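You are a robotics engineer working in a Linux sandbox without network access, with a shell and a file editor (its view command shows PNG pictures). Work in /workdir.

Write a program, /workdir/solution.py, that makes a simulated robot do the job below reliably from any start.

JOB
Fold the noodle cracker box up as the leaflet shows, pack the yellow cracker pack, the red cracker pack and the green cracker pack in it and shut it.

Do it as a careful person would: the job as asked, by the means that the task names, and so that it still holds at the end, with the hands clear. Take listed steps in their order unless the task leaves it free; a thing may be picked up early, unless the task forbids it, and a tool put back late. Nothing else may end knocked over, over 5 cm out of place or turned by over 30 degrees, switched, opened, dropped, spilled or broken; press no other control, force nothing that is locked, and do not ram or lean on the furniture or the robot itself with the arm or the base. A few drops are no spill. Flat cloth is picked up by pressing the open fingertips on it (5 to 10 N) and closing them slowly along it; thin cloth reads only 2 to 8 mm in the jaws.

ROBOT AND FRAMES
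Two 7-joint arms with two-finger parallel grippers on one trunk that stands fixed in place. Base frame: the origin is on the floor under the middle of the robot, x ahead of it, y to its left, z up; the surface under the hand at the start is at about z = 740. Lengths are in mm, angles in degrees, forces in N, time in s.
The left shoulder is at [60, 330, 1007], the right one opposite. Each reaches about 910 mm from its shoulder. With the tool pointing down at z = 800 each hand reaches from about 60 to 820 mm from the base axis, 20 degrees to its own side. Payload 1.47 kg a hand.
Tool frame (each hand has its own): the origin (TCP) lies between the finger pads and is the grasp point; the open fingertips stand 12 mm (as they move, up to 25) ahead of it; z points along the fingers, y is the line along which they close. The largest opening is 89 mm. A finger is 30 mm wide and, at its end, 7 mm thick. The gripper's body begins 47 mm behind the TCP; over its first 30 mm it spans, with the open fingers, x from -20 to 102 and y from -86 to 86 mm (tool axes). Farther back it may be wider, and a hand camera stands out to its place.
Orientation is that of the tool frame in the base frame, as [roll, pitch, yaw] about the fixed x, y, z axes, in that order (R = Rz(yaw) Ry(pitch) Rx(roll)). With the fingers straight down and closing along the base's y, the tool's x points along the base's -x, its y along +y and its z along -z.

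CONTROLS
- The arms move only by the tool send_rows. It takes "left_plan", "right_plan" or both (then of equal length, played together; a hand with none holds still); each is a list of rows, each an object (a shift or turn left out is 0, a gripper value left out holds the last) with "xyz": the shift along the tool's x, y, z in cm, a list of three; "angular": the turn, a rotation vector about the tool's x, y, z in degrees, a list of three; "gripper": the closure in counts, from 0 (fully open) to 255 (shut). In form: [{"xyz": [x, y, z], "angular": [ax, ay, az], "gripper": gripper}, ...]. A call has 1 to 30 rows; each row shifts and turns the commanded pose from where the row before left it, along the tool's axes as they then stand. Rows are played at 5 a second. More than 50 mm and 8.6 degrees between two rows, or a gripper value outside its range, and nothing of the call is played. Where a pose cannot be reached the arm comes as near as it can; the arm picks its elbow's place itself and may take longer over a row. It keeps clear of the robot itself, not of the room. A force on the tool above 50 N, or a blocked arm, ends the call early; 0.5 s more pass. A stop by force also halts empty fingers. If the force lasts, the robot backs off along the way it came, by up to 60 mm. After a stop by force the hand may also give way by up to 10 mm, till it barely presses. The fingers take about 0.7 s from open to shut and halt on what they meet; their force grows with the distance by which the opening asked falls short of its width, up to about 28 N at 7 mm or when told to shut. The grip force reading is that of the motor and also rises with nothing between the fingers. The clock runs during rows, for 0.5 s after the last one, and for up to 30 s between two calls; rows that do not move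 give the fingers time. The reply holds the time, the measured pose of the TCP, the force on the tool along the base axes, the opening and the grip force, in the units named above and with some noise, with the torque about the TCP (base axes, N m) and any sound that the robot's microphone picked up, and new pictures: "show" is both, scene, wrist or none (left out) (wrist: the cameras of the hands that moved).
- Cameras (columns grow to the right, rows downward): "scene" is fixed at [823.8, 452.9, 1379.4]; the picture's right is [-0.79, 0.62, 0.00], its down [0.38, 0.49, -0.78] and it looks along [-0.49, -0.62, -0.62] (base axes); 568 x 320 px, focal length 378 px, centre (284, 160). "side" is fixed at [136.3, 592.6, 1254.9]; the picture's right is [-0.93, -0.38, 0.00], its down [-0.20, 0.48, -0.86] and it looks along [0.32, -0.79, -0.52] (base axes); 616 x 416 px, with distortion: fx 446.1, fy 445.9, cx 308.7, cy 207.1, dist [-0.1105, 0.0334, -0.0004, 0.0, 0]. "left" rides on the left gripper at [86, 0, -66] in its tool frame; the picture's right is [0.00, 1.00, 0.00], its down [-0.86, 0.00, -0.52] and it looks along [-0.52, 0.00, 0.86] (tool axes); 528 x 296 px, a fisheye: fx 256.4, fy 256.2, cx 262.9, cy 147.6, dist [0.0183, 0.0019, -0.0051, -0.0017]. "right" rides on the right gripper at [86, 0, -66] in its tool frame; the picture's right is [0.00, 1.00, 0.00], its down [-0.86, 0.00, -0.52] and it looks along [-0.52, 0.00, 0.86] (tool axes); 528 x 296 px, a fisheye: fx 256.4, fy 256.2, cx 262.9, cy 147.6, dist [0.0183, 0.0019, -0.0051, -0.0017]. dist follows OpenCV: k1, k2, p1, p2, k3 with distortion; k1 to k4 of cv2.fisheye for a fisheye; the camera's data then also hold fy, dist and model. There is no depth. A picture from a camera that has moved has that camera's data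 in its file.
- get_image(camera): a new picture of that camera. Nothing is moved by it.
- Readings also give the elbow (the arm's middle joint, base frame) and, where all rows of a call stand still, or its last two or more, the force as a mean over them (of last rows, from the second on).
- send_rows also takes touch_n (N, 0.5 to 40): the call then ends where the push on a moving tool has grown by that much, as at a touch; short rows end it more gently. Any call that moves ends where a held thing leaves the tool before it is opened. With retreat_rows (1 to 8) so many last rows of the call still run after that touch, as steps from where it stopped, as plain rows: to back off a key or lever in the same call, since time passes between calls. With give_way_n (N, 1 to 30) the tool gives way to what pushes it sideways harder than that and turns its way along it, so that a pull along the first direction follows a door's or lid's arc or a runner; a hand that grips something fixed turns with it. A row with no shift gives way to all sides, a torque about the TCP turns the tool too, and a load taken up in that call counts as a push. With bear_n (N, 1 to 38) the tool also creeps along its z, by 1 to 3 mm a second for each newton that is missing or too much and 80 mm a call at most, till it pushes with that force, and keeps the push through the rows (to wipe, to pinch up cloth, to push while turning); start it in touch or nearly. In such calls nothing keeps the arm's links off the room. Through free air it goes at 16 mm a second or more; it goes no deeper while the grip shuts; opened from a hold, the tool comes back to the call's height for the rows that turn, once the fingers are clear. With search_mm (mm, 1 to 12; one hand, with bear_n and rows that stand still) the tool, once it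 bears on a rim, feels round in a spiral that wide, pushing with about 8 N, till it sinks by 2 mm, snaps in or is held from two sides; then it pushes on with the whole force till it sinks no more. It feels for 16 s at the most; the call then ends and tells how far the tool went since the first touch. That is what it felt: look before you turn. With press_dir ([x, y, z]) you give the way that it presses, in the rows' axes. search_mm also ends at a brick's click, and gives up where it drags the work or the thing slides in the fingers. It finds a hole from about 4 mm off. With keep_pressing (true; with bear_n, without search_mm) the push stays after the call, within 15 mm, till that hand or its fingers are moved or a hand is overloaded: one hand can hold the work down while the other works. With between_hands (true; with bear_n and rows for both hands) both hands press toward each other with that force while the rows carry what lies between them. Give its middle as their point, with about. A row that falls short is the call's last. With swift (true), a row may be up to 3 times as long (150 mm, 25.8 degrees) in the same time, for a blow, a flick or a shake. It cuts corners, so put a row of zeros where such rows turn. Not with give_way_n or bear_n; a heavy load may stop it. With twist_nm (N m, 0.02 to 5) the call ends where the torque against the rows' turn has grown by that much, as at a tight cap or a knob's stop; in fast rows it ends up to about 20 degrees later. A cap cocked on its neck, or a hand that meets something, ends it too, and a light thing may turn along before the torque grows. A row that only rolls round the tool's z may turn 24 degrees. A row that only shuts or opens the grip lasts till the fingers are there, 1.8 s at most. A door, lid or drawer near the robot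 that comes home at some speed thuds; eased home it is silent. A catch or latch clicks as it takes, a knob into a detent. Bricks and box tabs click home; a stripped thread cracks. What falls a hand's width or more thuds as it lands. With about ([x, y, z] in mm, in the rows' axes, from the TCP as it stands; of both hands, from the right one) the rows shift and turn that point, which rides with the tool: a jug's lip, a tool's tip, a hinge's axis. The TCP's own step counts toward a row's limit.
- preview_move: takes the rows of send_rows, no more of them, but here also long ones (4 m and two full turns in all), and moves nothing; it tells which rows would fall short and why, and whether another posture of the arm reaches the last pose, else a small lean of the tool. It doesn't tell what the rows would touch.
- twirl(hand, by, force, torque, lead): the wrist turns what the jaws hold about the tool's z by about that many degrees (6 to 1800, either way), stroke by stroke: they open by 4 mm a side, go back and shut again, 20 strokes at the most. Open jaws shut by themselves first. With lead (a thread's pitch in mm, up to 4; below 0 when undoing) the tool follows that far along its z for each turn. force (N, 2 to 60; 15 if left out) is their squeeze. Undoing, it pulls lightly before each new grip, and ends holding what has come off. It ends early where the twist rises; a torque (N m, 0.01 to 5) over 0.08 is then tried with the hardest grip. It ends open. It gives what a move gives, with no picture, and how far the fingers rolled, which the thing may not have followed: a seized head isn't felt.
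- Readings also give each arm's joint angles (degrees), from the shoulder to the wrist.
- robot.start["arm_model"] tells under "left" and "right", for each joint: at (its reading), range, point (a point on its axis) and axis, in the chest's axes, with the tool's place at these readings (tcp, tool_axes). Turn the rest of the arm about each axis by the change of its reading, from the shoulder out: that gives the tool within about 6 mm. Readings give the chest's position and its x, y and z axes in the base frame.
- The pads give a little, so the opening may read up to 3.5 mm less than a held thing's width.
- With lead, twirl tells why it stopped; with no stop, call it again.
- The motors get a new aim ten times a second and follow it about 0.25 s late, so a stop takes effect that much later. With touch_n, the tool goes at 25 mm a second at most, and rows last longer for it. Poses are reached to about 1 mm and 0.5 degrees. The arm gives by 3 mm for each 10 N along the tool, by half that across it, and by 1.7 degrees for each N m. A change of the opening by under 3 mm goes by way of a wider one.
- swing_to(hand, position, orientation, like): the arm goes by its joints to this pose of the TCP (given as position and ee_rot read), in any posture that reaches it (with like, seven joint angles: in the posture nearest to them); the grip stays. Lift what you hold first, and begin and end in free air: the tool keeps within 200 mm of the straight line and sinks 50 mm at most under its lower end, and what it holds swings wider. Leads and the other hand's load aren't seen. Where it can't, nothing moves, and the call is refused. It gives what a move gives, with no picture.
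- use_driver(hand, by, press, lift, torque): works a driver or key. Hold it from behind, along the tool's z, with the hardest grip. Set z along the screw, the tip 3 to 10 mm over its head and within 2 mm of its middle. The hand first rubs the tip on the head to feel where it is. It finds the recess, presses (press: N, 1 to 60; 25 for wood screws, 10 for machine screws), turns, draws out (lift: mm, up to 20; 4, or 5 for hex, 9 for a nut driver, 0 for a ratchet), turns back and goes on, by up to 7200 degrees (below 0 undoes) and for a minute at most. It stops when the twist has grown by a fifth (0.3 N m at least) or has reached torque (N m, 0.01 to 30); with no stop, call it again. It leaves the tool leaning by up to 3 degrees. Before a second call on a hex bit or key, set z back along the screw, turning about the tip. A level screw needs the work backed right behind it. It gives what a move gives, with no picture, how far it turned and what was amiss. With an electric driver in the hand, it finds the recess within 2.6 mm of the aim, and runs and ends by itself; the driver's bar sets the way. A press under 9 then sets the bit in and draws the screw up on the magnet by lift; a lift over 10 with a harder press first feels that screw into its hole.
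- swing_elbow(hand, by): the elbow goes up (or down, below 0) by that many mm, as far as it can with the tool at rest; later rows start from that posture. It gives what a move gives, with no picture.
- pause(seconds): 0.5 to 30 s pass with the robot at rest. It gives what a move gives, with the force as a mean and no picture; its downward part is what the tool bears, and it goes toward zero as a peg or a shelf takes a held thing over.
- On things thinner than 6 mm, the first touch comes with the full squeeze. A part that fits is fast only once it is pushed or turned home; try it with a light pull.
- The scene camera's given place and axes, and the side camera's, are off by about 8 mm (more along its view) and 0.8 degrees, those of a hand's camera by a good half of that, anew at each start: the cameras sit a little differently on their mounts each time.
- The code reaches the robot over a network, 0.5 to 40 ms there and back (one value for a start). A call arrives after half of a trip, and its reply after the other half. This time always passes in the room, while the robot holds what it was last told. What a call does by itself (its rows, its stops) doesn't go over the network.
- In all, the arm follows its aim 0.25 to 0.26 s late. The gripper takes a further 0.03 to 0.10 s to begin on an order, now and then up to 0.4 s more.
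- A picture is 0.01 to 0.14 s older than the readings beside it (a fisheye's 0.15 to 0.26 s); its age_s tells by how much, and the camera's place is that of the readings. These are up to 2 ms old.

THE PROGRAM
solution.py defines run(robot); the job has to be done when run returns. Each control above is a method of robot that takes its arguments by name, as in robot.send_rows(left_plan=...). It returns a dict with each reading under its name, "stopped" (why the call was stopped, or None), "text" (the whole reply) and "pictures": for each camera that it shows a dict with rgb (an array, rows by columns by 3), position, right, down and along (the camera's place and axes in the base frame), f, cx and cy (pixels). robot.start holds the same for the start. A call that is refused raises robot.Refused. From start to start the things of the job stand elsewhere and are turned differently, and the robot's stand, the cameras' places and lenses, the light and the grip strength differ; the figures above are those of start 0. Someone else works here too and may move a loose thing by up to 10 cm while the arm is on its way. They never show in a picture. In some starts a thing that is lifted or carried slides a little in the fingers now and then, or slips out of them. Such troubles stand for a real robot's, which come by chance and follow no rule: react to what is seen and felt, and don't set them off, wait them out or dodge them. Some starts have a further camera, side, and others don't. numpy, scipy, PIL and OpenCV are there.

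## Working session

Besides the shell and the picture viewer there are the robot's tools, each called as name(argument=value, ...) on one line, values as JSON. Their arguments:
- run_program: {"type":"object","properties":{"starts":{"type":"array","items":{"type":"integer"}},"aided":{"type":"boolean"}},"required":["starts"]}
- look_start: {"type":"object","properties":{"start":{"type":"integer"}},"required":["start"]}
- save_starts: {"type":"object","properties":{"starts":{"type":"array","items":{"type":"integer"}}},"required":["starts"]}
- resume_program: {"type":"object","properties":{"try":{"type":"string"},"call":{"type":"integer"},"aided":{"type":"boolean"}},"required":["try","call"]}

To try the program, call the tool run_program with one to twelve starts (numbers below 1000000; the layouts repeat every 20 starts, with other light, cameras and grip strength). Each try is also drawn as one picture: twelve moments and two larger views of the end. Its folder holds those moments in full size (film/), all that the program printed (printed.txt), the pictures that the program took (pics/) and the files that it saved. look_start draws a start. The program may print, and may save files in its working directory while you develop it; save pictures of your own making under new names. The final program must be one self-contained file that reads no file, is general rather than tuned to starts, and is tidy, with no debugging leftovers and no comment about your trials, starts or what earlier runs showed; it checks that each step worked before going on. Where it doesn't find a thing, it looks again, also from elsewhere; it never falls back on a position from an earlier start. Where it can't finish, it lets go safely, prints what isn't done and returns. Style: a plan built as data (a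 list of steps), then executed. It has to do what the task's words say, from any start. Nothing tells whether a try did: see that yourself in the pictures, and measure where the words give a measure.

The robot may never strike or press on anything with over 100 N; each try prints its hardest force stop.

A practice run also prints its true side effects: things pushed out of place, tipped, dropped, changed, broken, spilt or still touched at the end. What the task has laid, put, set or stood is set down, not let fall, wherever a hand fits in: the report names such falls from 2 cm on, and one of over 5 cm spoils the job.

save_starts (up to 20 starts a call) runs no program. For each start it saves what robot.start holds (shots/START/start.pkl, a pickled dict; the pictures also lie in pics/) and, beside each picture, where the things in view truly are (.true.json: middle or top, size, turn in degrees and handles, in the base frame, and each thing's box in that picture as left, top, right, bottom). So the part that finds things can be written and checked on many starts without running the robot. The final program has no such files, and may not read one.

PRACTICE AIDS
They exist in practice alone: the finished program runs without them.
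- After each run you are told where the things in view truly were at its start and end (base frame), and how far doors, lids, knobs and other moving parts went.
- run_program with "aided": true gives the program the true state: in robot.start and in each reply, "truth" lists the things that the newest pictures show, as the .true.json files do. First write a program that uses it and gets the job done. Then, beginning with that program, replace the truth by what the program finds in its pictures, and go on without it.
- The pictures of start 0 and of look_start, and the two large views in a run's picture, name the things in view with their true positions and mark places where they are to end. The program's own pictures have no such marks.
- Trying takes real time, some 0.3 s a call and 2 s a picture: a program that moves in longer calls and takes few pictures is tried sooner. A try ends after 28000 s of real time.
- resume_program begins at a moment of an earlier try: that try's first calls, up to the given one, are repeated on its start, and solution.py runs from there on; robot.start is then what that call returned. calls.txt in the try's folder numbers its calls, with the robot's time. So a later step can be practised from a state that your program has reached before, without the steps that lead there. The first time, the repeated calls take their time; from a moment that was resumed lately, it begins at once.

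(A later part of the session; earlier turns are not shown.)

run_program(starts=[1,4,10,11,14,17,2,5,8,9], aided=true)

```text
start 1: the program ran to its end; ended at 1076 s after 794 calls; force stops 0; side effects: pack yellow was dropped, not set down; yellow cracker pack was let fall 6 cm into its place; picture: runs/082_start1/film.png
truly, at the start (base frame, mm): noodle cracker box middle [388.0, -211.0, 741.0], turned -177.0 degrees; yellow cracker pack middle [407.0, 53.0, 750.0], turned 23.0 degrees; noodle cracker box inside top [388.0, -213.0, 743.0], turned -177.0 degrees; red cracker pack middle [385.0, 191.0, 750.0], turned -15.0 degrees; green cracker pack middle [566.0, 61.0, 750.0], turned -132.0 degrees; bamboo slat middle [405.0, 292.0, 756.0], turned 0.0 degrees; dowel cap middle [550.0, 330.0, 749.0], turned 90.0 degrees; bamboo slat middle [405.0, 346.0, 756.0], turned 0.0 degrees; dowel cap middle [605.0, 330.0, 749.0], turned 90.0 degrees; dowel cap middle [550.0, 385.0, 749.0], turned 90.0 degrees; bamboo slat middle [405.0, 400.0, 756.0], turned 0.0 degrees; dowel cap middle [605.0, 385.0, 749.0], turned 90.0 degrees; bamboo slat middle [405.0, 454.0, 756.0], turned 0.0 degrees; noodle cracker box front wall middle [382.0, -101.0, 741.0], turned to -0.0 degrees (shut 90.0, open 0.0); noodle cracker box left side middle [513.0, -205.0, 741.0], turned to 0.0 degrees (shut 90.0, open 0.0); noodle cracker box wall top middle [380.0, -73.0, 741.0], turned to -0.0 degrees (shut 90.0, open 0.0)
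truly, at the end (base frame, mm): noodle cracker box middle [402.0, -123.0, 741.0], turned -175.0 degrees; yellow cracker pack middle [346.0, -132.0, 753.0], turned 99.0 degrees; noodle cracker box inside top [402.0, -125.0, 743.0], turned -175.0 degrees; red cracker pack middle [457.0, -120.0, 753.0], turned -88.0 degrees; green cracker pack middle [401.0, -125.0, 753.0], turned -84.0 degrees; noodle cracker box lid flap middle [420.0, -329.0, 908.0], turned to 98.8 degrees (shut 90.0, open 0.0); noodle cracker box lid middle [417.0, -298.0, 834.0], turned to 19.0 degrees (shut 90.0, open 0.0); noodle cracker box right lid wing middle [308.0, -298.0, 845.0], turned to 50.1 degrees (shut 90.0, open 0.0); noodle cracker box left lid wing middle [524.0, -278.0, 845.0], turned to 52.6 degrees (shut 90.0, open 0.0); noodle cracker box wall top middle [394.0, -40.0, 790.0], turned to 81.9 degrees (shut 90.0, open 0.0); noodle cracker box inner wall middle [394.0, -44.0, 767.0], turned to 97.1 degrees (shut 90.0, open 0.0); noodle cracker box front wall middle [394.0, -37.0, 766.0], turned to 89.5 degrees (shut 90.0, open 0.0); noodle cracker box right side middle [301.0, -132.0, 766.0], turned to 90.8 degrees (shut 90.0, open 0.0); noodle cracker box left side middle [502.0, -114.0, 766.0], turned to 91.3 degrees (shut 90.0, open 0.0); noodle cracker box right back ear middle [335.0, -214.0, 765.0], turned to 87.9 degrees (shut 90.0, open 0.0); noodle cracker box right front ear middle [322.0, -47.0, 765.0], turned to 89.6 degrees (shut 90.0, open 0.0)
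truly, parts that move: noodle cracker box front wall turns from 90 (shut) to 0 (open) degrees: -0 at the start, -0.1 to 90.7 on the way, 89.5 at the end; noodle cracker box left side turns from 90 (shut) to 0 (open) degrees: 0 at the start, 0 to 157.8 on the way, 91.3 at the end; noodle cracker box wall top turns from 90 (shut) to 0 (open) degrees: -0 at the start, -0.3 to 90.7 on the way, 81.9 at the end; noodle cracker box left front ear turns from 90 (shut) to 0 (open) degrees: -0 at the start, -68.3 to 165.2 on the way, 89.6 at the end; noodle cracker box inner wall turns from 90 (shut) to 0 (open) degrees: -0 at the start, -0 to 140.2 on the way, 97.1 at the end; noodle cracker box back wall turns from 90 (shut) to 0 (open) degrees: -0 at the start, -1.7 to 63.8 on the way, 34.2 at the end; noodle cracker box left back ear turns from 90 (shut) to 0 (open) degrees: 0 at the start, -68.3 to 164.3 on the way, 87.3 at the end; noodle cracker box right side turns from 90 (shut) to 0 (open) degrees: 0 at the start, 0 to 157.7 on the way, 90.8 at the end

start 4: the program ran to its end; ended at 1088 s after 795 calls; force stops 1, the hardest at 50 N; side effects: none; picture: runs/082_start4/film.png
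truly, at the start (base frame, mm): noodle cracker box middle [373.0, -91.0, 741.0], turned 171.0 degrees; yellow cracker pack middle [310.0, 179.0, 750.0], turned 14.0 degrees; noodle cracker box inside top [373.0, -93.0, 743.0], turned 171.0 degrees; red cracker pack middle [342.0, 297.0, 750.0], turned -143.0 degrees; green cracker pack middle [585.0, 274.0, 750.0], turned -114.0 degrees; bamboo slat middle [355.0, 392.0, 756.0], turned 0.0 degrees; dowel cap middle [500.0, 430.0, 749.0], turned 90.0 degrees; bamboo slat middle [355.0, 446.0, 756.0], turned 0.0 degrees; dowel cap middle [555.0, 430.0, 749.0], turned 90.0 degrees; dowel cap middle [500.0, 485.0, 749.0], turned 90.0 degrees; bamboo slat middle [355.0, 500.0, 756.0], turned 0.0 degrees; dowel cap middle [555.0, 485.0, 749.0], turned 90.0 degrees; noodle cracker box inner wall middle [398.0, 72.0, 741.0], turned to -0.0 degrees (shut 90.0, open 0.0); noodle cracker box back wall middle [356.0, -201.0, 741.0], turned to -0.0 degrees (shut 90.0, open 0.0); bamboo slat middle [355.0, 554.0, 756.0], turned 0.0 degrees; noodle cracker box left side middle [497.0, -110.0, 741.0], turned to 0.0 degrees (shut 90.0, open 0.0)
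truly, at the end (base frame, mm): noodle cracker box middle [398.0, -53.0, 741.0], turned -175.0 degrees; yellow cracker pack middle [342.0, -61.0, 753.0], turned 95.0 degrees; noodle cracker box inside top [398.0, -55.0, 743.0], turned -175.0 degrees; red cracker pack middle [455.0, -51.0, 753.0], turned -85.0 degrees; green cracker pack middle [399.0, -55.0, 753.0], turned -84.0 degrees; noodle cracker box lid flap middle [417.0, -255.0, 910.0], turned to 99.7 degrees (shut 90.0, open 0.0); noodle cracker box lid middle [414.0, -226.0, 835.0], turned to 20.2 degrees (shut 90.0, open 0.0); noodle cracker box right lid wing middle [305.0, -227.0, 846.0], turned to 49.8 degrees (shut 90.0, open 0.0); noodle cracker box left lid wing middle [521.0, -206.0, 846.0], turned to 51.4 degrees (shut 90.0, open 0.0); noodle cracker box wall top middle [390.0, 30.0, 790.0], turned to 82.6 degrees (shut 90.0, open 0.0); noodle cracker box inner wall middle [390.0, 26.0, 767.0], turned to 96.5 degrees (shut 90.0, open 0.0); noodle cracker box front wall middle [390.0, 33.0, 766.0], turned to 89.5 degrees (shut 90.0, open 0.0); noodle cracker box left side middle [499.0, -44.0, 766.0], turned to 90.8 degrees (shut 90.0, open 0.0); noodle cracker box right side middle [297.0, -63.0, 766.0], turned to 90.7 degrees (shut 90.0, open 0.0); noodle cracker box left front ear middle [462.0, 37.0, 765.0], turned to 89.6 degrees (shut 90.0, open 0.0); noodle cracker box right front ear middle [318.0, 23.0, 765.0], turned to 89.6 degrees (shut 90.0, open 0.0)
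truly, parts that move: noodle cracker box inner wall turns from 90 (shut) to 0 (open) degrees: -0 at the start, -0 to 140.8 on the way, 96.5 at the end; noodle cracker box back wall turns from 90 (shut) to 0 (open) degrees: -0 at the start, -1.1 to 63 on the way, 34.3 at the end; noodle cracker box left side turns from 90 (shut) to 0 (open) degrees: 0 at the start, 0 to 158.3 on the way, 90.8 at the end; noodle cracker box front wall turns from 90 (shut) to 0 (open) degrees: -0 at the start, -0.1 to 90.7 on the way, 89.5 at the end; noodle cracker box right side turns from 90 (shut) to 0 (open) degrees: 0 at the start, 0 to 155.3 on the way, 90.7 at the end; noodle cracker box left back ear turns from 90 (shut) to 0 (open) degrees: 0 at the start, -70.2 to 163.3 on the way, 86.6 at the end; noodle cracker box wall top turns from 90 (shut) to 0 (open) degrees: -0 at the start, -4.4 to 91.1 on the way, 82.6 at the end; noodle cracker box right back ear turns from 90 (shut) to 0 (open) degrees: 0 at the start, -60.9 to 164.7 on the way, 86.8 at the end

start 10: the program ran to its end; ended at 1126 s after 821 calls; force stops 0; side effects: none; picture: runs/082_start10/film.png
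truly, at the start (base frame, mm): noodle cracker box middle [372.0, -185.0, 741.0], turned -170.0 degrees; yellow cracker pack middle [296.0, 74.0, 750.0], turned -15.0 degrees; noodle cracker box inside top [372.0, -187.0, 743.0], turned -170.0 degrees; red cracker pack middle [264.0, 200.0, 750.0], turned -85.0 degrees; green cracker pack middle [550.0, 171.0, 750.0], turned -65.0 degrees; noodle cracker box left back ear middle [514.0, -273.0, 741.0], turned to 0.0 degrees (shut 90.0, open 0.0); noodle cracker box left side middle [496.0, -164.0, 741.0], turned to 0.0 degrees (shut 90.0, open 0.0); box leaflet middle [715.0, -230.0, 873.0], turned -106.0 degrees; noodle cracker box left lid wing middle [522.0, -382.0, 741.0], turned to 0.0 degrees (shut 90.0, open 0.0); noodle cracker box back wall middle [390.0, -294.0, 741.0], turned to -0.0 degrees (shut 90.0, open 0.0); noodle cracker box lid middle [408.0, -398.0, 741.0], turned to 0.0 degrees (shut 90.0, open 0.0); bamboo slat middle [355.0, 292.0, 756.0], turned 0.0 degrees; noodle cracker box left front ear middle [477.0, -53.0, 741.0], turned to -0.0 degrees (shut 90.0, open 0.0); noodle cracker box inner wall middle [344.0, -22.0, 741.0], turned to -0.0 degrees (shut 90.0, open 0.0); dowel cap middle [500.0, 330.0, 749.0], turned 90.0 degrees; noodle cracker box lid flap middle [425.0, -498.0, 741.0], turned to 0.0 degrees (shut 90.0, open 0.0)
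truly, at the end (base frame, mm): noodle cracker box middle [405.0, -104.0, 741.0], turned -174.0 degrees; yellow cracker pack middle [351.0, -113.0, 753.0], turned -85.0 degrees; noodle cracker box inside top [406.0, -106.0, 743.0], turned -174.0 degrees; red cracker pack middle [463.0, -101.0, 753.0], turned -84.0 degrees; green cracker pack middle [407.0, -109.0, 753.0], turned -84.0 degrees; noodle cracker box lid flap middle [425.0, -308.0, 910.0], turned to 98.4 degrees (shut 90.0, open 0.0); noodle cracker box lid middle [422.0, -278.0, 835.0], turned to 17.5 degrees (shut 90.0, open 0.0); noodle cracker box right lid wing middle [313.0, -279.0, 846.0], turned to 49.8 degrees (shut 90.0, open 0.0); noodle cracker box left lid wing middle [529.0, -257.0, 847.0], turned to 52.9 degrees (shut 90.0, open 0.0); noodle cracker box wall top middle [397.0, -21.0, 790.0], turned to 79.1 degrees (shut 90.0, open 0.0); noodle cracker box inner wall middle [398.0, -25.0, 767.0], turned to 99.8 degrees (shut 90.0, open 0.0); noodle cracker box front wall middle [397.0, -18.0, 766.0], turned to 89.5 degrees (shut 90.0, open 0.0); noodle cracker box right side middle [305.0, -114.0, 766.0], turned to 90.7 degrees (shut 90.0, open 0.0); noodle cracker box left side middle [506.0, -95.0, 766.0], turned to 90.8 degrees (shut 90.0, open 0.0); noodle cracker box right front ear middle [326.0, -28.0, 765.0], turned to 89.6 degrees (shut 90.0, open 0.0); noodle cracker box left front ear middle [469.0, -14.0, 765.0], turned to 89.6 degrees (shut 90.0, open 0.0)
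truly, parts that move: noodle cracker box left back ear turns from 90 (shut) to 0 (open) degrees: 0 at the start, -68.3 to 165.5 on the way, 89.1 at the end; noodle cracker box left side turns from 90 (shut) to 0 (open) degrees: 0 at the start, 0 to 157.8 on the way, 90.8 at the end; noodle cracker box left lid wing turns from 90 (shut) to 0 (open) degrees: 0 at the start, 0 to 105 on the way, 52.9 at the end; noodle cracker box back wall turns from 90 (shut) to 0 (open) degrees: -0 at the start, -1.2 to 61.6 on the way, 36 at the end; noodle cracker box lid turns from 90 (shut) to 0 (open) degrees: 0 at the start, -1.8 to 43.1 on the way, 17.5 at the end; noodle cracker box left front ear turns from 90 (shut) to 0 (open) degrees: -0 at the start, -68.4 to 165.1 on the way, 89.6 at the end; noodle cracker box inner wall turns from 90 (shut) to 0 (open) degrees: -0 at the start, -0 to 140.8 on the way, 99.8 at the end; noodle cracker box lid flap turns from 90 (shut) to 0 (open) degrees: 0 at the start, 0 to 169.3 on the way, 98.4 at the end

start 11: the program ran to its end; ended at 1523 s after 1122 calls; force stops 0; side effects: green cracker pack was let fall 3 cm into its place; picture: runs/082_start11/film.png
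truly, at the start (base frame, mm): noodle cracker box middle [437.0, -174.0, 741.0], turned 170.0 degrees; yellow cracker pack middle [398.0, 75.0, 750.0], turned -178.0 degrees; noodle cracker box inside top [436.0, -176.0, 743.0], turned 170.0 degrees; red cracker pack middle [385.0, 222.0, 750.0], turned 165.0 degrees; green cracker pack middle [568.0, 142.0, 750.0], turned 18.0 degrees; bamboo slat middle [405.0, 292.0, 756.0], turned 0.0 degrees; dowel cap middle [550.0, 330.0, 749.0], turned 90.0 degrees; bamboo slat middle [405.0, 346.0, 756.0], turned 0.0 degrees; dowel cap middle [605.0, 330.0, 749.0], turned 90.0 degrees; noodle cracker box back wall middle [418.0, -283.0, 741.0], turned to -0.0 degrees (shut 90.0, open 0.0); noodle cracker box right side middle [313.0, -152.0, 741.0], turned to 0.0 degrees (shut 90.0, open 0.0); noodle cracker box front wall middle [456.0, -65.0, 741.0], turned to -0.0 degrees (shut 90.0, open 0.0); dowel cap middle [550.0, 385.0, 749.0], turned 90.0 degrees; noodle cracker box left side middle [561.0, -196.0, 741.0], turned to 0.0 degrees (shut 90.0, open 0.0); noodle cracker box wall top middle [461.0, -38.0, 741.0], turned to -0.0 degrees (shut 90.0, open 0.0); bamboo slat middle [405.0, 400.0, 756.0], turned 0.0 degrees
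truly, at the end (base frame, mm): noodle cracker box middle [402.0, -84.0, 741.0], turned -175.0 degrees; yellow cracker pack middle [337.0, -93.0, 753.0], turned -85.0 degrees; noodle cracker box inside top [402.0, -86.0, 743.0], turned -175.0 degrees; red cracker pack middle [470.0, -81.0, 753.0], turned 96.0 degrees; green cracker pack middle [456.0, -67.0, 773.0], turned 96.0 degrees; noodle cracker box lid flap middle [419.0, -279.0, 915.0], turned to 99.0 degrees (shut 90.0, open 0.0); noodle cracker box lid middle [416.0, -253.0, 839.0], turned to 21.0 degrees (shut 90.0, open 0.0); noodle cracker box right lid wing middle [307.0, -253.0, 849.0], turned to 50.2 degrees (shut 90.0, open 0.0); noodle cracker box left lid wing middle [523.0, -233.0, 849.0], turned to 53.8 degrees (shut 90.0, open 0.0); noodle cracker box back wall middle [411.0, -190.0, 756.0], turned to 36.2 degrees (shut 90.0, open 0.0); noodle cracker box right back ear middle [335.0, -175.0, 765.0], turned to 87.6 degrees (shut 90.0, open 0.0); noodle cracker box left back ear middle [483.0, -161.0, 765.0], turned to 89.2 degrees (shut 90.0, open 0.0); noodle cracker box right side middle [301.0, -93.0, 766.0], turned to 90.8 degrees (shut 90.0, open 0.0); bamboo slat middle [405.0, 292.0, 756.0], turned 0.0 degrees; noodle cracker box left side middle [502.0, -76.0, 766.0], turned to 90.8 degrees (shut 90.0, open 0.0); bamboo slat middle [405.0, 346.0, 756.0], turned 0.0 degrees
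truly, parts that move: noodle cracker box back wall turns from 90 (shut) to 0 (open) degrees: -0 at the start, -1 to 63.6 on the way, 36.2 at the end; noodle cracker box right side turns from 90 (shut) to 0 (open) degrees: 0 at the start, 0 to 157.7 on the way, 90.8 at the end; noodle cracker box front wall turns from 90 (shut) to 0 (open) degrees: -0 at the start, -0.1 to 90.7 on the way, 89.5 at the end; noodle cracker box left side turns from 90 (shut) to 0 (open) degrees: 0 at the start, 0 to 157.8 on the way, 90.8 at the end; noodle cracker box wall top turns from 90 (shut) to 0 (open) degrees: -0 at the start, -0.6 to 90.7 on the way, 81.3 at the end; noodle cracker box right back ear turns from 90 (shut) to 0 (open) degrees: 0 at the start, -68.5 to 165.7 on the way, 87.6 at the end; noodle cracker box right front ear turns from 90 (shut) to 0 (open) degrees: -0 at the start, -68.6 to 165.8 on the way, 89.6 at the end; noodle cracker box left back ear turns from 90 (shut) to 0 (open) degrees: 0 at the start, -68.4 to 165.2 on the way, 89.2 at the end

start 14: the program ran to its end; ended at 1080 s after 797 calls; force stops 0; side effects: pack green was dropped, not set down; green cracker pack was let fall 5 cm into its place; picture: runs/082_start14/film.png
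truly, at the start (base frame, mm): noodle cracker box middle [487.0, -130.0, 741.0], turned 171.0 degrees; yellow cracker pack middle [330.0, 119.0, 750.0], turned -5.0 degrees; noodle cracker box inside top [486.0, -132.0, 743.0], turned 171.0 degrees; red cracker pack middle [374.0, 245.0, 750.0], turned 128.0 degrees; green cracker pack middle [598.0, 181.0, 750.0], turned -95.0 degrees; bamboo slat middle [405.0, 342.0, 756.0], turned 0.0 degrees; bamboo slat middle [405.0, 396.0, 756.0], turned 0.0 degrees; dowel cap middle [550.0, 380.0, 749.0], turned 90.0 degrees; bamboo slat middle [405.0, 450.0, 756.0], turned 0.0 degrees; dowel cap middle [605.0, 380.0, 749.0], turned 90.0 degrees; dowel cap middle [550.0, 435.0, 749.0], turned 90.0 degrees; dowel cap middle [605.0, 435.0, 749.0], turned 90.0 degrees; bamboo slat middle [405.0, 504.0, 756.0], turned 0.0 degrees; noodle cracker box right side middle [362.0, -112.0, 741.0], turned to 0.0 degrees (shut 90.0, open 0.0); noodle cracker box back wall middle [470.0, -240.0, 741.0], turned to -0.0 degrees (shut 90.0, open 0.0); noodle cracker box right back ear middle [346.0, -221.0, 741.0], turned to 0.0 degrees (shut 90.0, open 0.0)
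truly, at the end (base frame, mm): noodle cracker box middle [401.0, -52.0, 741.0], turned -174.0 degrees; yellow cracker pack middle [337.0, -61.0, 753.0], turned 97.0 degrees; noodle cracker box inside top [401.0, -54.0, 743.0], turned -174.0 degrees; red cracker pack middle [467.0, -48.0, 753.0], turned 96.0 degrees; green cracker pack middle [526.0, 67.0, 766.0], turned -75.0 degrees; noodle cracker box lid flap middle [422.0, -257.0, 909.0], turned to 98.8 degrees (shut 90.0, open 0.0); noodle cracker box lid middle [419.0, -226.0, 834.0], turned to 19.3 degrees (shut 90.0, open 0.0); noodle cracker box right lid wing middle [309.0, -228.0, 845.0], turned to 49.5 degrees (shut 90.0, open 0.0); noodle cracker box left lid wing middle [526.0, -205.0, 845.0], turned to 51.6 degrees (shut 90.0, open 0.0); noodle cracker box wall top middle [392.0, 31.0, 790.0], turned to 82.2 degrees (shut 90.0, open 0.0); noodle cracker box back wall middle [412.0, -158.0, 755.0], turned to 34.2 degrees (shut 90.0, open 0.0); noodle cracker box right back ear middle [336.0, -144.0, 765.0], turned to 87.6 degrees (shut 90.0, open 0.0); noodle cracker box left back ear middle [483.0, -128.0, 765.0], turned to 87.3 degrees (shut 90.0, open 0.0); noodle cracker box left front ear middle [463.0, 38.0, 765.0], turned to 89.6 degrees (shut 90.0, open 0.0); noodle cracker box inner wall middle [392.0, 27.0, 767.0], turned to 96.8 degrees (shut 90.0, open 0.0); noodle cracker box front wall middle [392.0, 34.0, 766.0], turned to 89.5 degrees (shut 90.0, open 0.0)
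truly, parts that move: noodle cracker box right side turns from 90 (shut) to 0 (open) degrees: 0 at the start, 0 to 159 on the way, 90.8 at the end; noodle cracker box back wall turns from 90 (shut) to 0 (open) degrees: -0 at the start, -1 to 63.7 on the way, 34.2 at the end; noodle cracker box right back ear turns from 90 (shut) to 0 (open) degrees: 0 at the start, -72.6 to 166.4 on the way, 87.6 at the end; noodle cracker box front wall turns from 90 (shut) to 0 (open) degrees: -0 at the start, -0.1 to 90.7 on the way, 89.5 at the end; noodle cracker box right front ear turns from 90 (shut) to 0 (open) degrees: -0 at the start, -72.6 to 172 on the way, 89.6 at the end; noodle cracker box left side turns from 90 (shut) to 0 (open) degrees: 0 at the start, -0.1 to 158.4 on the way, 91.1 at the end; noodle cracker box wall top turns from 90 (shut) to 0 (open) degrees: -0 at the start, -0.7 to 91.1 on the way, 82.2 at the end; noodle cracker box left back ear turns from 90 (shut) to 0 (open) degrees: 0 at the start, -70.4 to 165.4 on the way, 87.3 at the end

start 17: the program ran to its end; ended at 1143 s after 863 calls; force stops 0; side effects: none; picture: runs/082_start17/film.png
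truly, at the start (base frame, mm): noodle cracker box middle [403.0, -192.0, 741.0], turned -166.0 degrees; yellow cracker pack middle [418.0, 78.0, 750.0], turned 178.0 degrees; noodle cracker box inside top [403.0, -193.0, 743.0], turned -166.0 degrees; red cracker pack middle [353.0, 172.0, 750.0], turned -6.0 degrees; green cracker pack middle [571.0, 149.0, 750.0], turned 103.0 degrees; noodle cracker box left back ear middle [551.0, -269.0, 741.0], turned to 0.0 degrees (shut 90.0, open 0.0); box leaflet middle [758.0, -158.0, 873.0], turned -99.0 degrees; noodle cracker box left lid wing middle [567.0, -377.0, 741.0], turned to 0.0 degrees (shut 90.0, open 0.0); bamboo slat middle [405.0, 292.0, 756.0], turned 0.0 degrees; noodle cracker box left side middle [525.0, -162.0, 741.0], turned to 0.0 degrees (shut 90.0, open 0.0); dowel cap middle [550.0, 330.0, 749.0], turned 90.0 degrees; bamboo slat middle [405.0, 346.0, 756.0], turned 0.0 degrees; noodle cracker box back wall middle [429.0, -299.0, 741.0], turned to -0.0 degrees (shut 90.0, open 0.0); dowel cap middle [605.0, 330.0, 749.0], turned 90.0 degrees; noodle cracker box lid middle [454.0, -402.0, 741.0], turned to 0.0 degrees (shut 90.0, open 0.0); dowel cap middle [550.0, 385.0, 749.0], turned 90.0 degrees
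truly, at the end (base frame, mm): noodle cracker box middle [380.0, -112.0, 741.0], turned -175.0 degrees; yellow cracker pack middle [325.0, -121.0, 753.0], turned -82.0 degrees; noodle cracker box inside top [380.0, -114.0, 743.0], turned -175.0 degrees; red cracker pack middle [435.0, -112.0, 753.0], turned 93.0 degrees; green cracker pack middle [380.0, -115.0, 753.0], turned 96.0 degrees; noodle cracker box lid flap middle [397.0, -299.0, 918.0], turned to 100.5 degrees (shut 90.0, open 0.0); noodle cracker box lid middle [395.0, -277.0, 841.0], turned to 24.3 degrees (shut 90.0, open 0.0); noodle cracker box right lid wing middle [286.0, -276.0, 851.0], turned to 50.9 degrees (shut 90.0, open 0.0); noodle cracker box left lid wing middle [502.0, -257.0, 851.0], turned to 51.9 degrees (shut 90.0, open 0.0); noodle cracker box wall top middle [373.0, -29.0, 790.0], turned to 79.4 degrees (shut 90.0, open 0.0); noodle cracker box inner wall middle [373.0, -33.0, 767.0], turned to 99.6 degrees (shut 90.0, open 0.0); noodle cracker box front wall middle [373.0, -26.0, 766.0], turned to 89.5 degrees (shut 90.0, open 0.0); noodle cracker box right side middle [280.0, -121.0, 766.0], turned to 90.9 degrees (shut 90.0, open 0.0); noodle cracker box left side middle [481.0, -103.0, 766.0], turned to 90.8 degrees (shut 90.0, open 0.0); noodle cracker box right front ear middle [301.0, -36.0, 765.0], turned to 89.6 degrees (shut 90.0, open 0.0); noodle cracker box left front ear middle [445.0, -23.0, 765.0], turned to 89.6 degrees (shut 90.0, open 0.0)
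truly, parts that move: noodle cracker box left back ear turns from 90 (shut) to 0 (open) degrees: 0 at the start, -69 to 163.9 on the way, 88.6 at the end; noodle cracker box left lid wing turns from 90 (shut) to 0 (open) degrees: 0 at the start, 0 to 103.3 on the way, 51.9 at the end; noodle cracker box left side turns from 90 (shut) to 0 (open) degrees: 0 at the start, 0 to 158 on the way, 90.8 at the end; noodle cracker box back wall turns from 90 (shut) to 0 (open) degrees: -0 at the start, -1.2 to 62 on the way, 36.2 at the end; noodle cracker box lid turns from 90 (shut) to 0 (open) degrees: 0 at the start, -0.4 to 54.3 on the way, 24.3 at the end; noodle cracker box left front ear turns from 90 (shut) to 0 (open) degrees: -0 at the start, -69.1 to 165.9 on the way, 89.6 at the end; noodle cracker box lid flap turns from 90 (shut) to 0 (open) degrees: 0 at the start, 0 to 172 on the way, 100.5 at the end; noodle cracker box front wall turns from 90 (shut) to 0 (open) degrees: -0 at the start, -0.1 to 90.7 on the way, 89.5 at the end

start 2: the program ran to its end; ended at 1052 s after 779 calls; force stops 0; side effects: none; picture: runs/082_start2/film.png
truly, at the start (base frame, mm): noodle cracker box middle [431.0, -72.0, 741.0], turned -174.0 degrees; yellow cracker pack middle [332.0, 180.0, 750.0], turned -6.0 degrees; noodle cracker box inside top [431.0, -73.0, 743.0], turned -174.0 degrees; red cracker pack middle [356.0, 298.0, 750.0], turned -158.0 degrees; green cracker pack middle [537.0, 257.0, 750.0], turned 62.0 degrees; noodle cracker box back wall middle [443.0, -182.0, 741.0], turned to -0.0 degrees (shut 90.0, open 0.0); noodle cracker box left side middle [556.0, -58.0, 741.0], turned to 0.0 degrees (shut 90.0, open 0.0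); noodle cracker box left back ear middle [567.0, -168.0, 741.0], turned to 0.0 degrees (shut 90.0, open 0.0); noodle cracker box right side middle [306.0, -85.0, 741.0], turned to 0.0 degrees (shut 90.0, open 0.0); noodle cracker box right back ear middle [318.0, -195.0, 741.0], turned to 0.0 degrees (shut 90.0, open 0.0); noodle cracker box front wall middle [419.0, 38.0, 741.0], turned to -0.0 degrees (shut 90.0, open 0.0); bamboo slat middle [405.0, 392.0, 756.0], turned 0.0 degrees; noodle cracker box lid middle [454.0, -287.0, 741.0], turned to 0.0 degrees (shut 90.0, open 0.0); bamboo slat middle [405.0, 446.0, 756.0], turned 0.0 degrees; noodle cracker box wall top middle [416.0, 66.0, 741.0], turned to -0.0 degrees (shut 90.0, open 0.0); box leaflet middle [712.0, -77.0, 873.0], turned -93.0 degrees
truly, at the end (base frame, mm): noodle cracker box middle [398.0, -50.0, 741.0], turned -174.0 degrees; yellow cracker pack middle [331.0, -56.0, 753.0], turned 96.0 degrees; noodle cracker box inside top [398.0, -52.0, 743.0], turned -174.0 degrees; red cracker pack middle [461.0, -44.0, 753.0], turned -84.0 degrees; green cracker pack middle [431.0, 19.0, 797.0], turned 96.0 degrees; noodle cracker box lid flap middle [417.0, -251.0, 911.0], turned to 99.8 degrees (shut 90.0, open 0.0); noodle cracker box lid middle [415.0, -222.0, 836.0], turned to 19.5 degrees (shut 90.0, open 0.0); noodle cracker box right lid wing middle [305.0, -223.0, 847.0], turned to 49.4 degrees (shut 90.0, open 0.0); noodle cracker box left lid wing middle [522.0, -201.0, 847.0], turned to 51.6 degrees (shut 90.0, open 0.0); noodle cracker box wall top middle [389.0, 33.0, 790.0], turned to 81.3 degrees (shut 90.0, open 0.0); noodle cracker box back wall middle [408.0, -156.0, 756.0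], turned to 35.4 degrees (shut 90.0, open 0.0); noodle cracker box right back ear middle [332.0, -142.0, 765.0], turned to 87.0 degrees (shut 90.0, open 0.0); noodle cracker box left back ear middle [480.0, -125.0, 765.0], turned to 91.1 degrees (shut 90.0, open 0.0); noodle cracker box left front ear middle [461.0, 40.0, 765.0], turned to 89.6 degrees (shut 90.0, open 0.0); noodle cracker box inner wall middle [390.0, 29.0, 767.0], turned to 97.7 degrees (shut 90.0, open 0.0); noodle cracker box front wall middle [389.0, 36.0, 766.0], turned to 89.5 degrees (shut 90.0, open 0.0)
truly, parts that move: noodle cracker box back wall turns from 90 (shut) to 0 (open) degrees: -0 at the start, -1.1 to 61.9 on the way, 35.4 at the end; noodle cracker box left side turns from 90 (shut) to 0 (open) degrees: 0 at the start, -0.1 to 157.9 on the way, 90.8 at the end; noodle cracker box left back ear turns from 90 (shut) to 0 (open) degrees: 0 at the start, -68.8 to 166.2 on the way, 91.1 at the end; noodle cracker box right side turns from 90 (shut) to 0 (open) degrees: 0 at the start, 0 to 156.8 on the way, 90.8 at the end; noodle cracker box right back ear turns from 90 (shut) to 0 (open) degrees: 0 at the start, -65.8 to 164.5 on the way, 87 at the end; noodle cracker box front wall turns from 90 (shut) to 0 (open) degrees: -0 at the start, -0.1 to 90.7 on the way, 89.5 at the end; noodle cracker box lid turns from 90 (shut) to 0 (open) degrees: 0 at the start, -0.3 to 46 on the way, 19.5 at the end; noodle cracker box wall top turns from 90 (shut) to 0 (open) degrees: -0 at the start, -0.5 to 91 on the way, 81.3 at the end

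start 5: the program ran to its end; ended at 1057 s after 766 calls; force stops 0; side effects: none; picture: runs/082_start5/film.png
truly, at the start (base frame, mm): noodle cracker box middle [482.0, -188.0, 741.0], turned 149.0 degrees; yellow cracker pack middle [352.0, 91.0, 750.0], turned -175.0 degrees; noodle cracker box inside top [481.0, -190.0, 743.0], turned 149.0 degrees; red cracker pack middle [407.0, 201.0, 750.0], turned -161.0 degrees; green cracker pack middle [579.0, 80.0, 750.0], turned 115.0 degrees; bamboo slat middle [405.0, 292.0, 756.0], turned 0.0 degrees; dowel cap middle [550.0, 330.0, 749.0], turned 90.0 degrees; bamboo slat middle [405.0, 346.0, 756.0], turned 0.0 degrees; dowel cap middle [605.0, 330.0, 749.0], turned 90.0 degrees; dowel cap middle [550.0, 385.0, 749.0], turned 90.0 degrees; bamboo slat middle [405.0, 400.0, 756.0], turned 0.0 degrees; dowel cap middle [605.0, 385.0, 749.0], turned 90.0 degrees; noodle cracker box back wall middle [425.0, -283.0, 741.0], turned to -0.0 degrees (shut 90.0, open 0.0); noodle cracker box right side middle [374.0, -124.0, 741.0], turned to 0.0 degrees (shut 90.0, open 0.0); noodle cracker box right back ear middle [318.0, -218.0, 741.0], turned to 0.0 degrees (shut 90.0, open 0.0); bamboo slat middle [405.0, 454.0, 756.0], turned 0.0 degrees
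truly, at the end (base frame, mm): noodle cracker box middle [401.0, -64.0, 741.0], turned -174.0 degrees; yellow cracker pack middle [347.0, -74.0, 753.0], turned -81.0 degrees; noodle cracker box inside top [401.0, -66.0, 743.0], turned -174.0 degrees; red cracker pack middle [457.0, -63.0, 753.0], turned -88.0 degrees; green cracker pack middle [401.0, -67.0, 753.0], turned 96.0 degrees; noodle cracker box lid flap middle [424.0, -268.0, 908.0], turned to 99.7 degrees (shut 90.0, open 0.0); noodle cracker box lid middle [420.0, -238.0, 834.0], turned to 19.8 degrees (shut 90.0, open 0.0); noodle cracker box right lid wing middle [311.0, -240.0, 845.0], turned to 49.6 degrees (shut 90.0, open 0.0); noodle cracker box left lid wing middle [527.0, -216.0, 845.0], turned to 51.4 degrees (shut 90.0, open 0.0); noodle cracker box wall top middle [392.0, 19.0, 790.0], turned to 82.3 degrees (shut 90.0, open 0.0); noodle cracker box inner wall middle [392.0, 15.0, 767.0], turned to 96.8 degrees (shut 90.0, open 0.0); noodle cracker box front wall middle [391.0, 22.0, 766.0], turned to 89.5 degrees (shut 90.0, open 0.0); noodle cracker box left side middle [502.0, -53.0, 766.0], turned to 90.8 degrees (shut 90.0, open 0.0); noodle cracker box right side middle [300.0, -75.0, 766.0], turned to 90.8 degrees (shut 90.0, open 0.0); noodle cracker box left back ear middle [484.0, -140.0, 765.0], turned to 87.9 degrees (shut 90.0, open 0.0); noodle cracker box left front ear middle [463.0, 27.0, 765.0], turned to 89.6 degrees (shut 90.0, open 0.0)
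truly, parts that move: noodle cracker box back wall turns from 90 (shut) to 0 (open) degrees: -0 at the start, -1.4 to 62.8 on the way, 33.9 at the end; noodle cracker box right side turns from 90 (shut) to 0 (open) degrees: 0 at the start, 0 to 158 on the way, 90.8 at the end; noodle cracker box right back ear turns from 90 (shut) to 0 (open) degrees: 0 at the start, -69.5 to 166.4 on the way, 88 at the end; noodle cracker box front wall turns from 90 (shut) to 0 (open) degrees: -0 at the start, -0.1 to 90.7 on the way, 89.5 at the end; noodle cracker box lid turns from 90 (shut) to 0 (open) degrees: 0 at the start, -0.5 to 47.3 on the way, 19.8 at the end; noodle cracker box right front ear turns from 90 (shut) to 0 (open) degrees: -0 at the start, -69.6 to 164.7 on the way, 89.6 at the end; noodle cracker box left side turns from 90 (shut) to 0 (open) degrees: 0 at the start, -0.1 to 156 on the way, 90.8 at the end; noodle cracker box right lid wing turns from 90 (shut) to 0 (open) degrees: 0 at the start, 0 to 99.1 on the way, 49.6 at the end

start 8: the program ran to its end; ended at 1006 s after 729 calls; force stops 0; side effects: none; picture: runs/082_start8/film.png
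truly, at the start (base frame, mm): noodle cracker box middle [500.0, -138.0, 741.0], turned -176.0 degrees; yellow cracker pack middle [308.0, 95.0, 750.0], turned -164.0 degrees; noodle cracker box inside top [500.0, -140.0, 743.0], turned -176.0 degrees; red cracker pack middle [255.0, 237.0, 750.0], turned -78.0 degrees; green cracker pack middle [452.0, 246.0, 750.0], turned -174.0 degrees; dowel cap middle [500.0, 380.0, 749.0], turned 90.0 degrees; noodle cracker box right side middle [374.0, -148.0, 741.0], turned to 0.0 degrees (shut 90.0, open 0.0); dowel cap middle [555.0, 380.0, 749.0], turned 90.0 degrees; dowel cap middle [500.0, 435.0, 749.0], turned 90.0 degrees; dowel cap middle [555.0, 435.0, 749.0], turned 90.0 degrees; noodle cracker box front wall middle [491.0, -28.0, 741.0], turned to -0.0 degrees (shut 90.0, open 0.0); noodle cracker box right front ear middle [366.0, -36.0, 741.0], turned to -0.0 degrees (shut 90.0, open 0.0); bamboo slat middle [355.0, 342.0, 756.0], turned 0.0 degrees; noodle cracker box back wall middle [508.0, -249.0, 741.0], turned to -0.0 degrees (shut 90.0, open 0.0); noodle cracker box right back ear middle [383.0, -258.0, 741.0], turned to 0.0 degrees (shut 90.0, open 0.0); bamboo slat middle [355.0, 396.0, 756.0], turned 0.0 degrees
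truly, at the end (base frame, mm): noodle cracker box middle [397.0, -62.0, 741.0], turned -175.0 degrees; yellow cracker pack middle [341.0, -71.0, 753.0], turned -85.0 degrees; noodle cracker box inside top [398.0, -64.0, 743.0], turned -175.0 degrees; red cracker pack middle [454.0, -60.0, 753.0], turned -86.0 degrees; green cracker pack middle [398.0, -65.0, 753.0], turned 95.0 degrees; noodle cracker box lid flap middle [414.0, -256.0, 915.0], turned to 100.7 degrees (shut 90.0, open 0.0); noodle cracker box lid middle [411.0, -231.0, 839.0], turned to 21.5 degrees (shut 90.0, open 0.0); noodle cracker box right lid wing middle [302.0, -230.0, 849.0], turned to 49.6 degrees (shut 90.0, open 0.0); noodle cracker box left lid wing middle [518.0, -211.0, 849.0], turned to 53.3 degrees (shut 90.0, open 0.0); noodle cracker box wall top middle [391.0, 21.0, 790.0], turned to 82.0 degrees (shut 90.0, open 0.0); noodle cracker box inner wall middle [391.0, 17.0, 767.0], turned to 97.0 degrees (shut 90.0, open 0.0); noodle cracker box front wall middle [390.0, 24.0, 766.0], turned to 89.5 degrees (shut 90.0, open 0.0); noodle cracker box right side middle [297.0, -71.0, 766.0], turned to 90.8 degrees (shut 90.0, open 0.0); noodle cracker box left side middle [498.0, -54.0, 766.0], turned to 90.8 degrees (shut 90.0, open 0.0); noodle cracker box right front ear middle [319.0, 15.0, 765.0], turned to 89.6 degrees (shut 90.0, open 0.0); noodle cracker box right back ear middle [330.0, -152.0, 765.0], turned to 88.6 degrees (shut 90.0, open 0.0)
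truly, parts that move: noodle cracker box right side turns from 90 (shut) to 0 (open) degrees: 0 at the start, 0 to 157.7 on the way, 90.8 at the end; noodle cracker box front wall turns from 90 (shut) to 0 (open) degrees: -0 at the start, -0.1 to 90.7 on the way, 89.5 at the end; noodle cracker box right front ear turns from 90 (shut) to 0 (open) degrees: -0 at the start, -68.4 to 165.4 on the way, 89.6 at the end; noodle cracker box back wall turns from 90 (shut) to 0 (open) degrees: -0 at the start, -1.1 to 62.4 on the way, 36.1 at the end; noodle cracker box right back ear turns from 90 (shut) to 0 (open) degrees: 0 at the start, -68.3 to 164.3 on the way, 88.6 at the end; noodle cracker box wall top turns from 90 (shut) to 0 (open) degrees: -0 at the start, -0.3 to 91.1 on the way, 82 at the end; noodle cracker box inner wall turns from 90 (shut) to 0 (open) degrees: -0 at the start, -0 to 140.8 on the way, 97 at the end; noodle cracker box left side turns from 90 (shut) to 0 (open) degrees: 0 at the start, 0 to 157.7 on the way, 90.8 at the end

start 9: the program ran to its end; ended at 1039 s after 754 calls; force stops 0; side effects: none; picture: runs/082_start9/film.png
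truly, at the start (base frame, mm): noodle cracker box middle [413.0, -185.0, 741.0], turned 158.0 degrees; yellow cracker pack middle [324.0, 42.0, 750.0], turned 26.0 degrees; noodle cracker box inside top [412.0, -186.0, 743.0], turned 158.0 degrees; red cracker pack middle [296.0, 214.0, 750.0], turned -11.0 degrees; green cracker pack middle [498.0, 177.0, 750.0], turned 52.0 degrees; noodle cracker box front wall middle [455.0, -82.0, 741.0], turned to -0.0 degrees (shut 90.0, open 0.0); noodle cracker box wall top middle [465.0, -57.0, 741.0], turned to -0.0 degrees (shut 90.0, open 0.0); noodle cracker box left side middle [529.0, -232.0, 741.0], turned to 0.0 degrees (shut 90.0, open 0.0); noodle cracker box inner wall middle [475.0, -32.0, 741.0], turned to -0.0 degrees (shut 90.0, open 0.0); noodle cracker box right side middle [296.0, -137.0, 741.0], turned to 0.0 degrees (shut 90.0, open 0.0); noodle cracker box left front ear middle [571.0, -128.0, 741.0], turned to -0.0 degrees (shut 90.0, open 0.0); noodle cracker box back wall middle [371.0, -287.0, 741.0], turned to -0.0 degrees (shut 90.0, open 0.0); noodle cracker box right front ear middle [339.0, -33.0, 741.0], turned to -0.0 degrees (shut 90.0, open 0.0); bamboo slat middle [355.0, 292.0, 756.0], turned 0.0 degrees; noodle cracker box left back ear middle [487.0, -334.0, 741.0], turned to 0.0 degrees (shut 90.0, open 0.0); noodle cracker box right back ear middle [255.0, -239.0, 741.0], turned to 0.0 degrees (shut 90.0, open 0.0)
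truly, at the end (base frame, mm): noodle cracker box middle [400.0, -134.0, 741.0], turned -176.0 degrees; yellow cracker pack middle [346.0, -141.0, 753.0], turned 95.0 degrees; noodle cracker box inside top [400.0, -135.0, 743.0], turned -176.0 degrees; red cracker pack middle [456.0, -132.0, 753.0], turned -85.0 degrees; green cracker pack middle [401.0, -135.0, 753.0], turned 95.0 degrees; noodle cracker box lid flap middle [416.0, -345.0, 905.0], turned to 97.8 degrees (shut 90.0, open 0.0); noodle cracker box lid middle [414.0, -311.0, 832.0], turned to 17.9 degrees (shut 90.0, open 0.0); noodle cracker box right lid wing middle [304.0, -310.0, 843.0], turned to 50.6 degrees (shut 90.0, open 0.0); noodle cracker box left lid wing middle [521.0, -293.0, 844.0], turned to 53.1 degrees (shut 90.0, open 0.0); noodle cracker box wall top middle [393.0, -51.0, 790.0], turned to 82.5 degrees (shut 90.0, open 0.0); noodle cracker box inner wall middle [393.0, -54.0, 767.0], turned to 96.5 degrees (shut 90.0, open 0.0); noodle cracker box front wall middle [393.0, -47.0, 766.0], turned to 89.5 degrees (shut 90.0, open 0.0); noodle cracker box right side middle [299.0, -142.0, 766.0], turned to 90.8 degrees (shut 90.0, open 0.0); noodle cracker box left side middle [501.0, -126.0, 766.0], turned to 90.5 degrees (shut 90.0, open 0.0); noodle cracker box right back ear middle [332.0, -224.0, 765.0], turned to 87.4 degrees (shut 90.0, open 0.0); noodle cracker box left back ear middle [480.0, -213.0, 765.0], turned to 86.7 degrees (shut 90.0, open 0.0)
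truly, parts that move: noodle cracker box front wall turns from 90 (shut) to 0 (open) degrees: -0 at the start, -0.1 to 90.7 on the way, 89.5 at the end; noodle cracker box wall top turns from 90 (shut) to 0 (open) degrees: -0 at the start, -0.5 to 90.7 on the way, 82.5 at the end; noodle cracker box left side turns from 90 (shut) to 0 (open) degrees: 0 at the start, 0 to 154.8 on the way, 90.5 at the end; noodle cracker box inner wall turns from 90 (shut) to 0 (open) degrees: -0 at the start, -0 to 139.8 on the way, 96.5 at the end; noodle cracker box right side turns from 90 (shut) to 0 (open) degrees: 0 at the start, 0 to 157.2 on the way, 90.8 at the end; noodle cracker box left front ear turns from 90 (shut) to 0 (open) degrees: -0 at the start, -57.9 to 165.9 on the way, 89.6 at the end; noodle cracker box back wall turns from 90 (shut) to 0 (open) degrees: -0 at the start, -1.4 to 63.4 on the way, 33.5 at the end; noodle cracker box right front ear turns from 90 (shut) to 0 (open) degrees: -0 at the start, -66.8 to 164 on the way, 89.6 at the end
```

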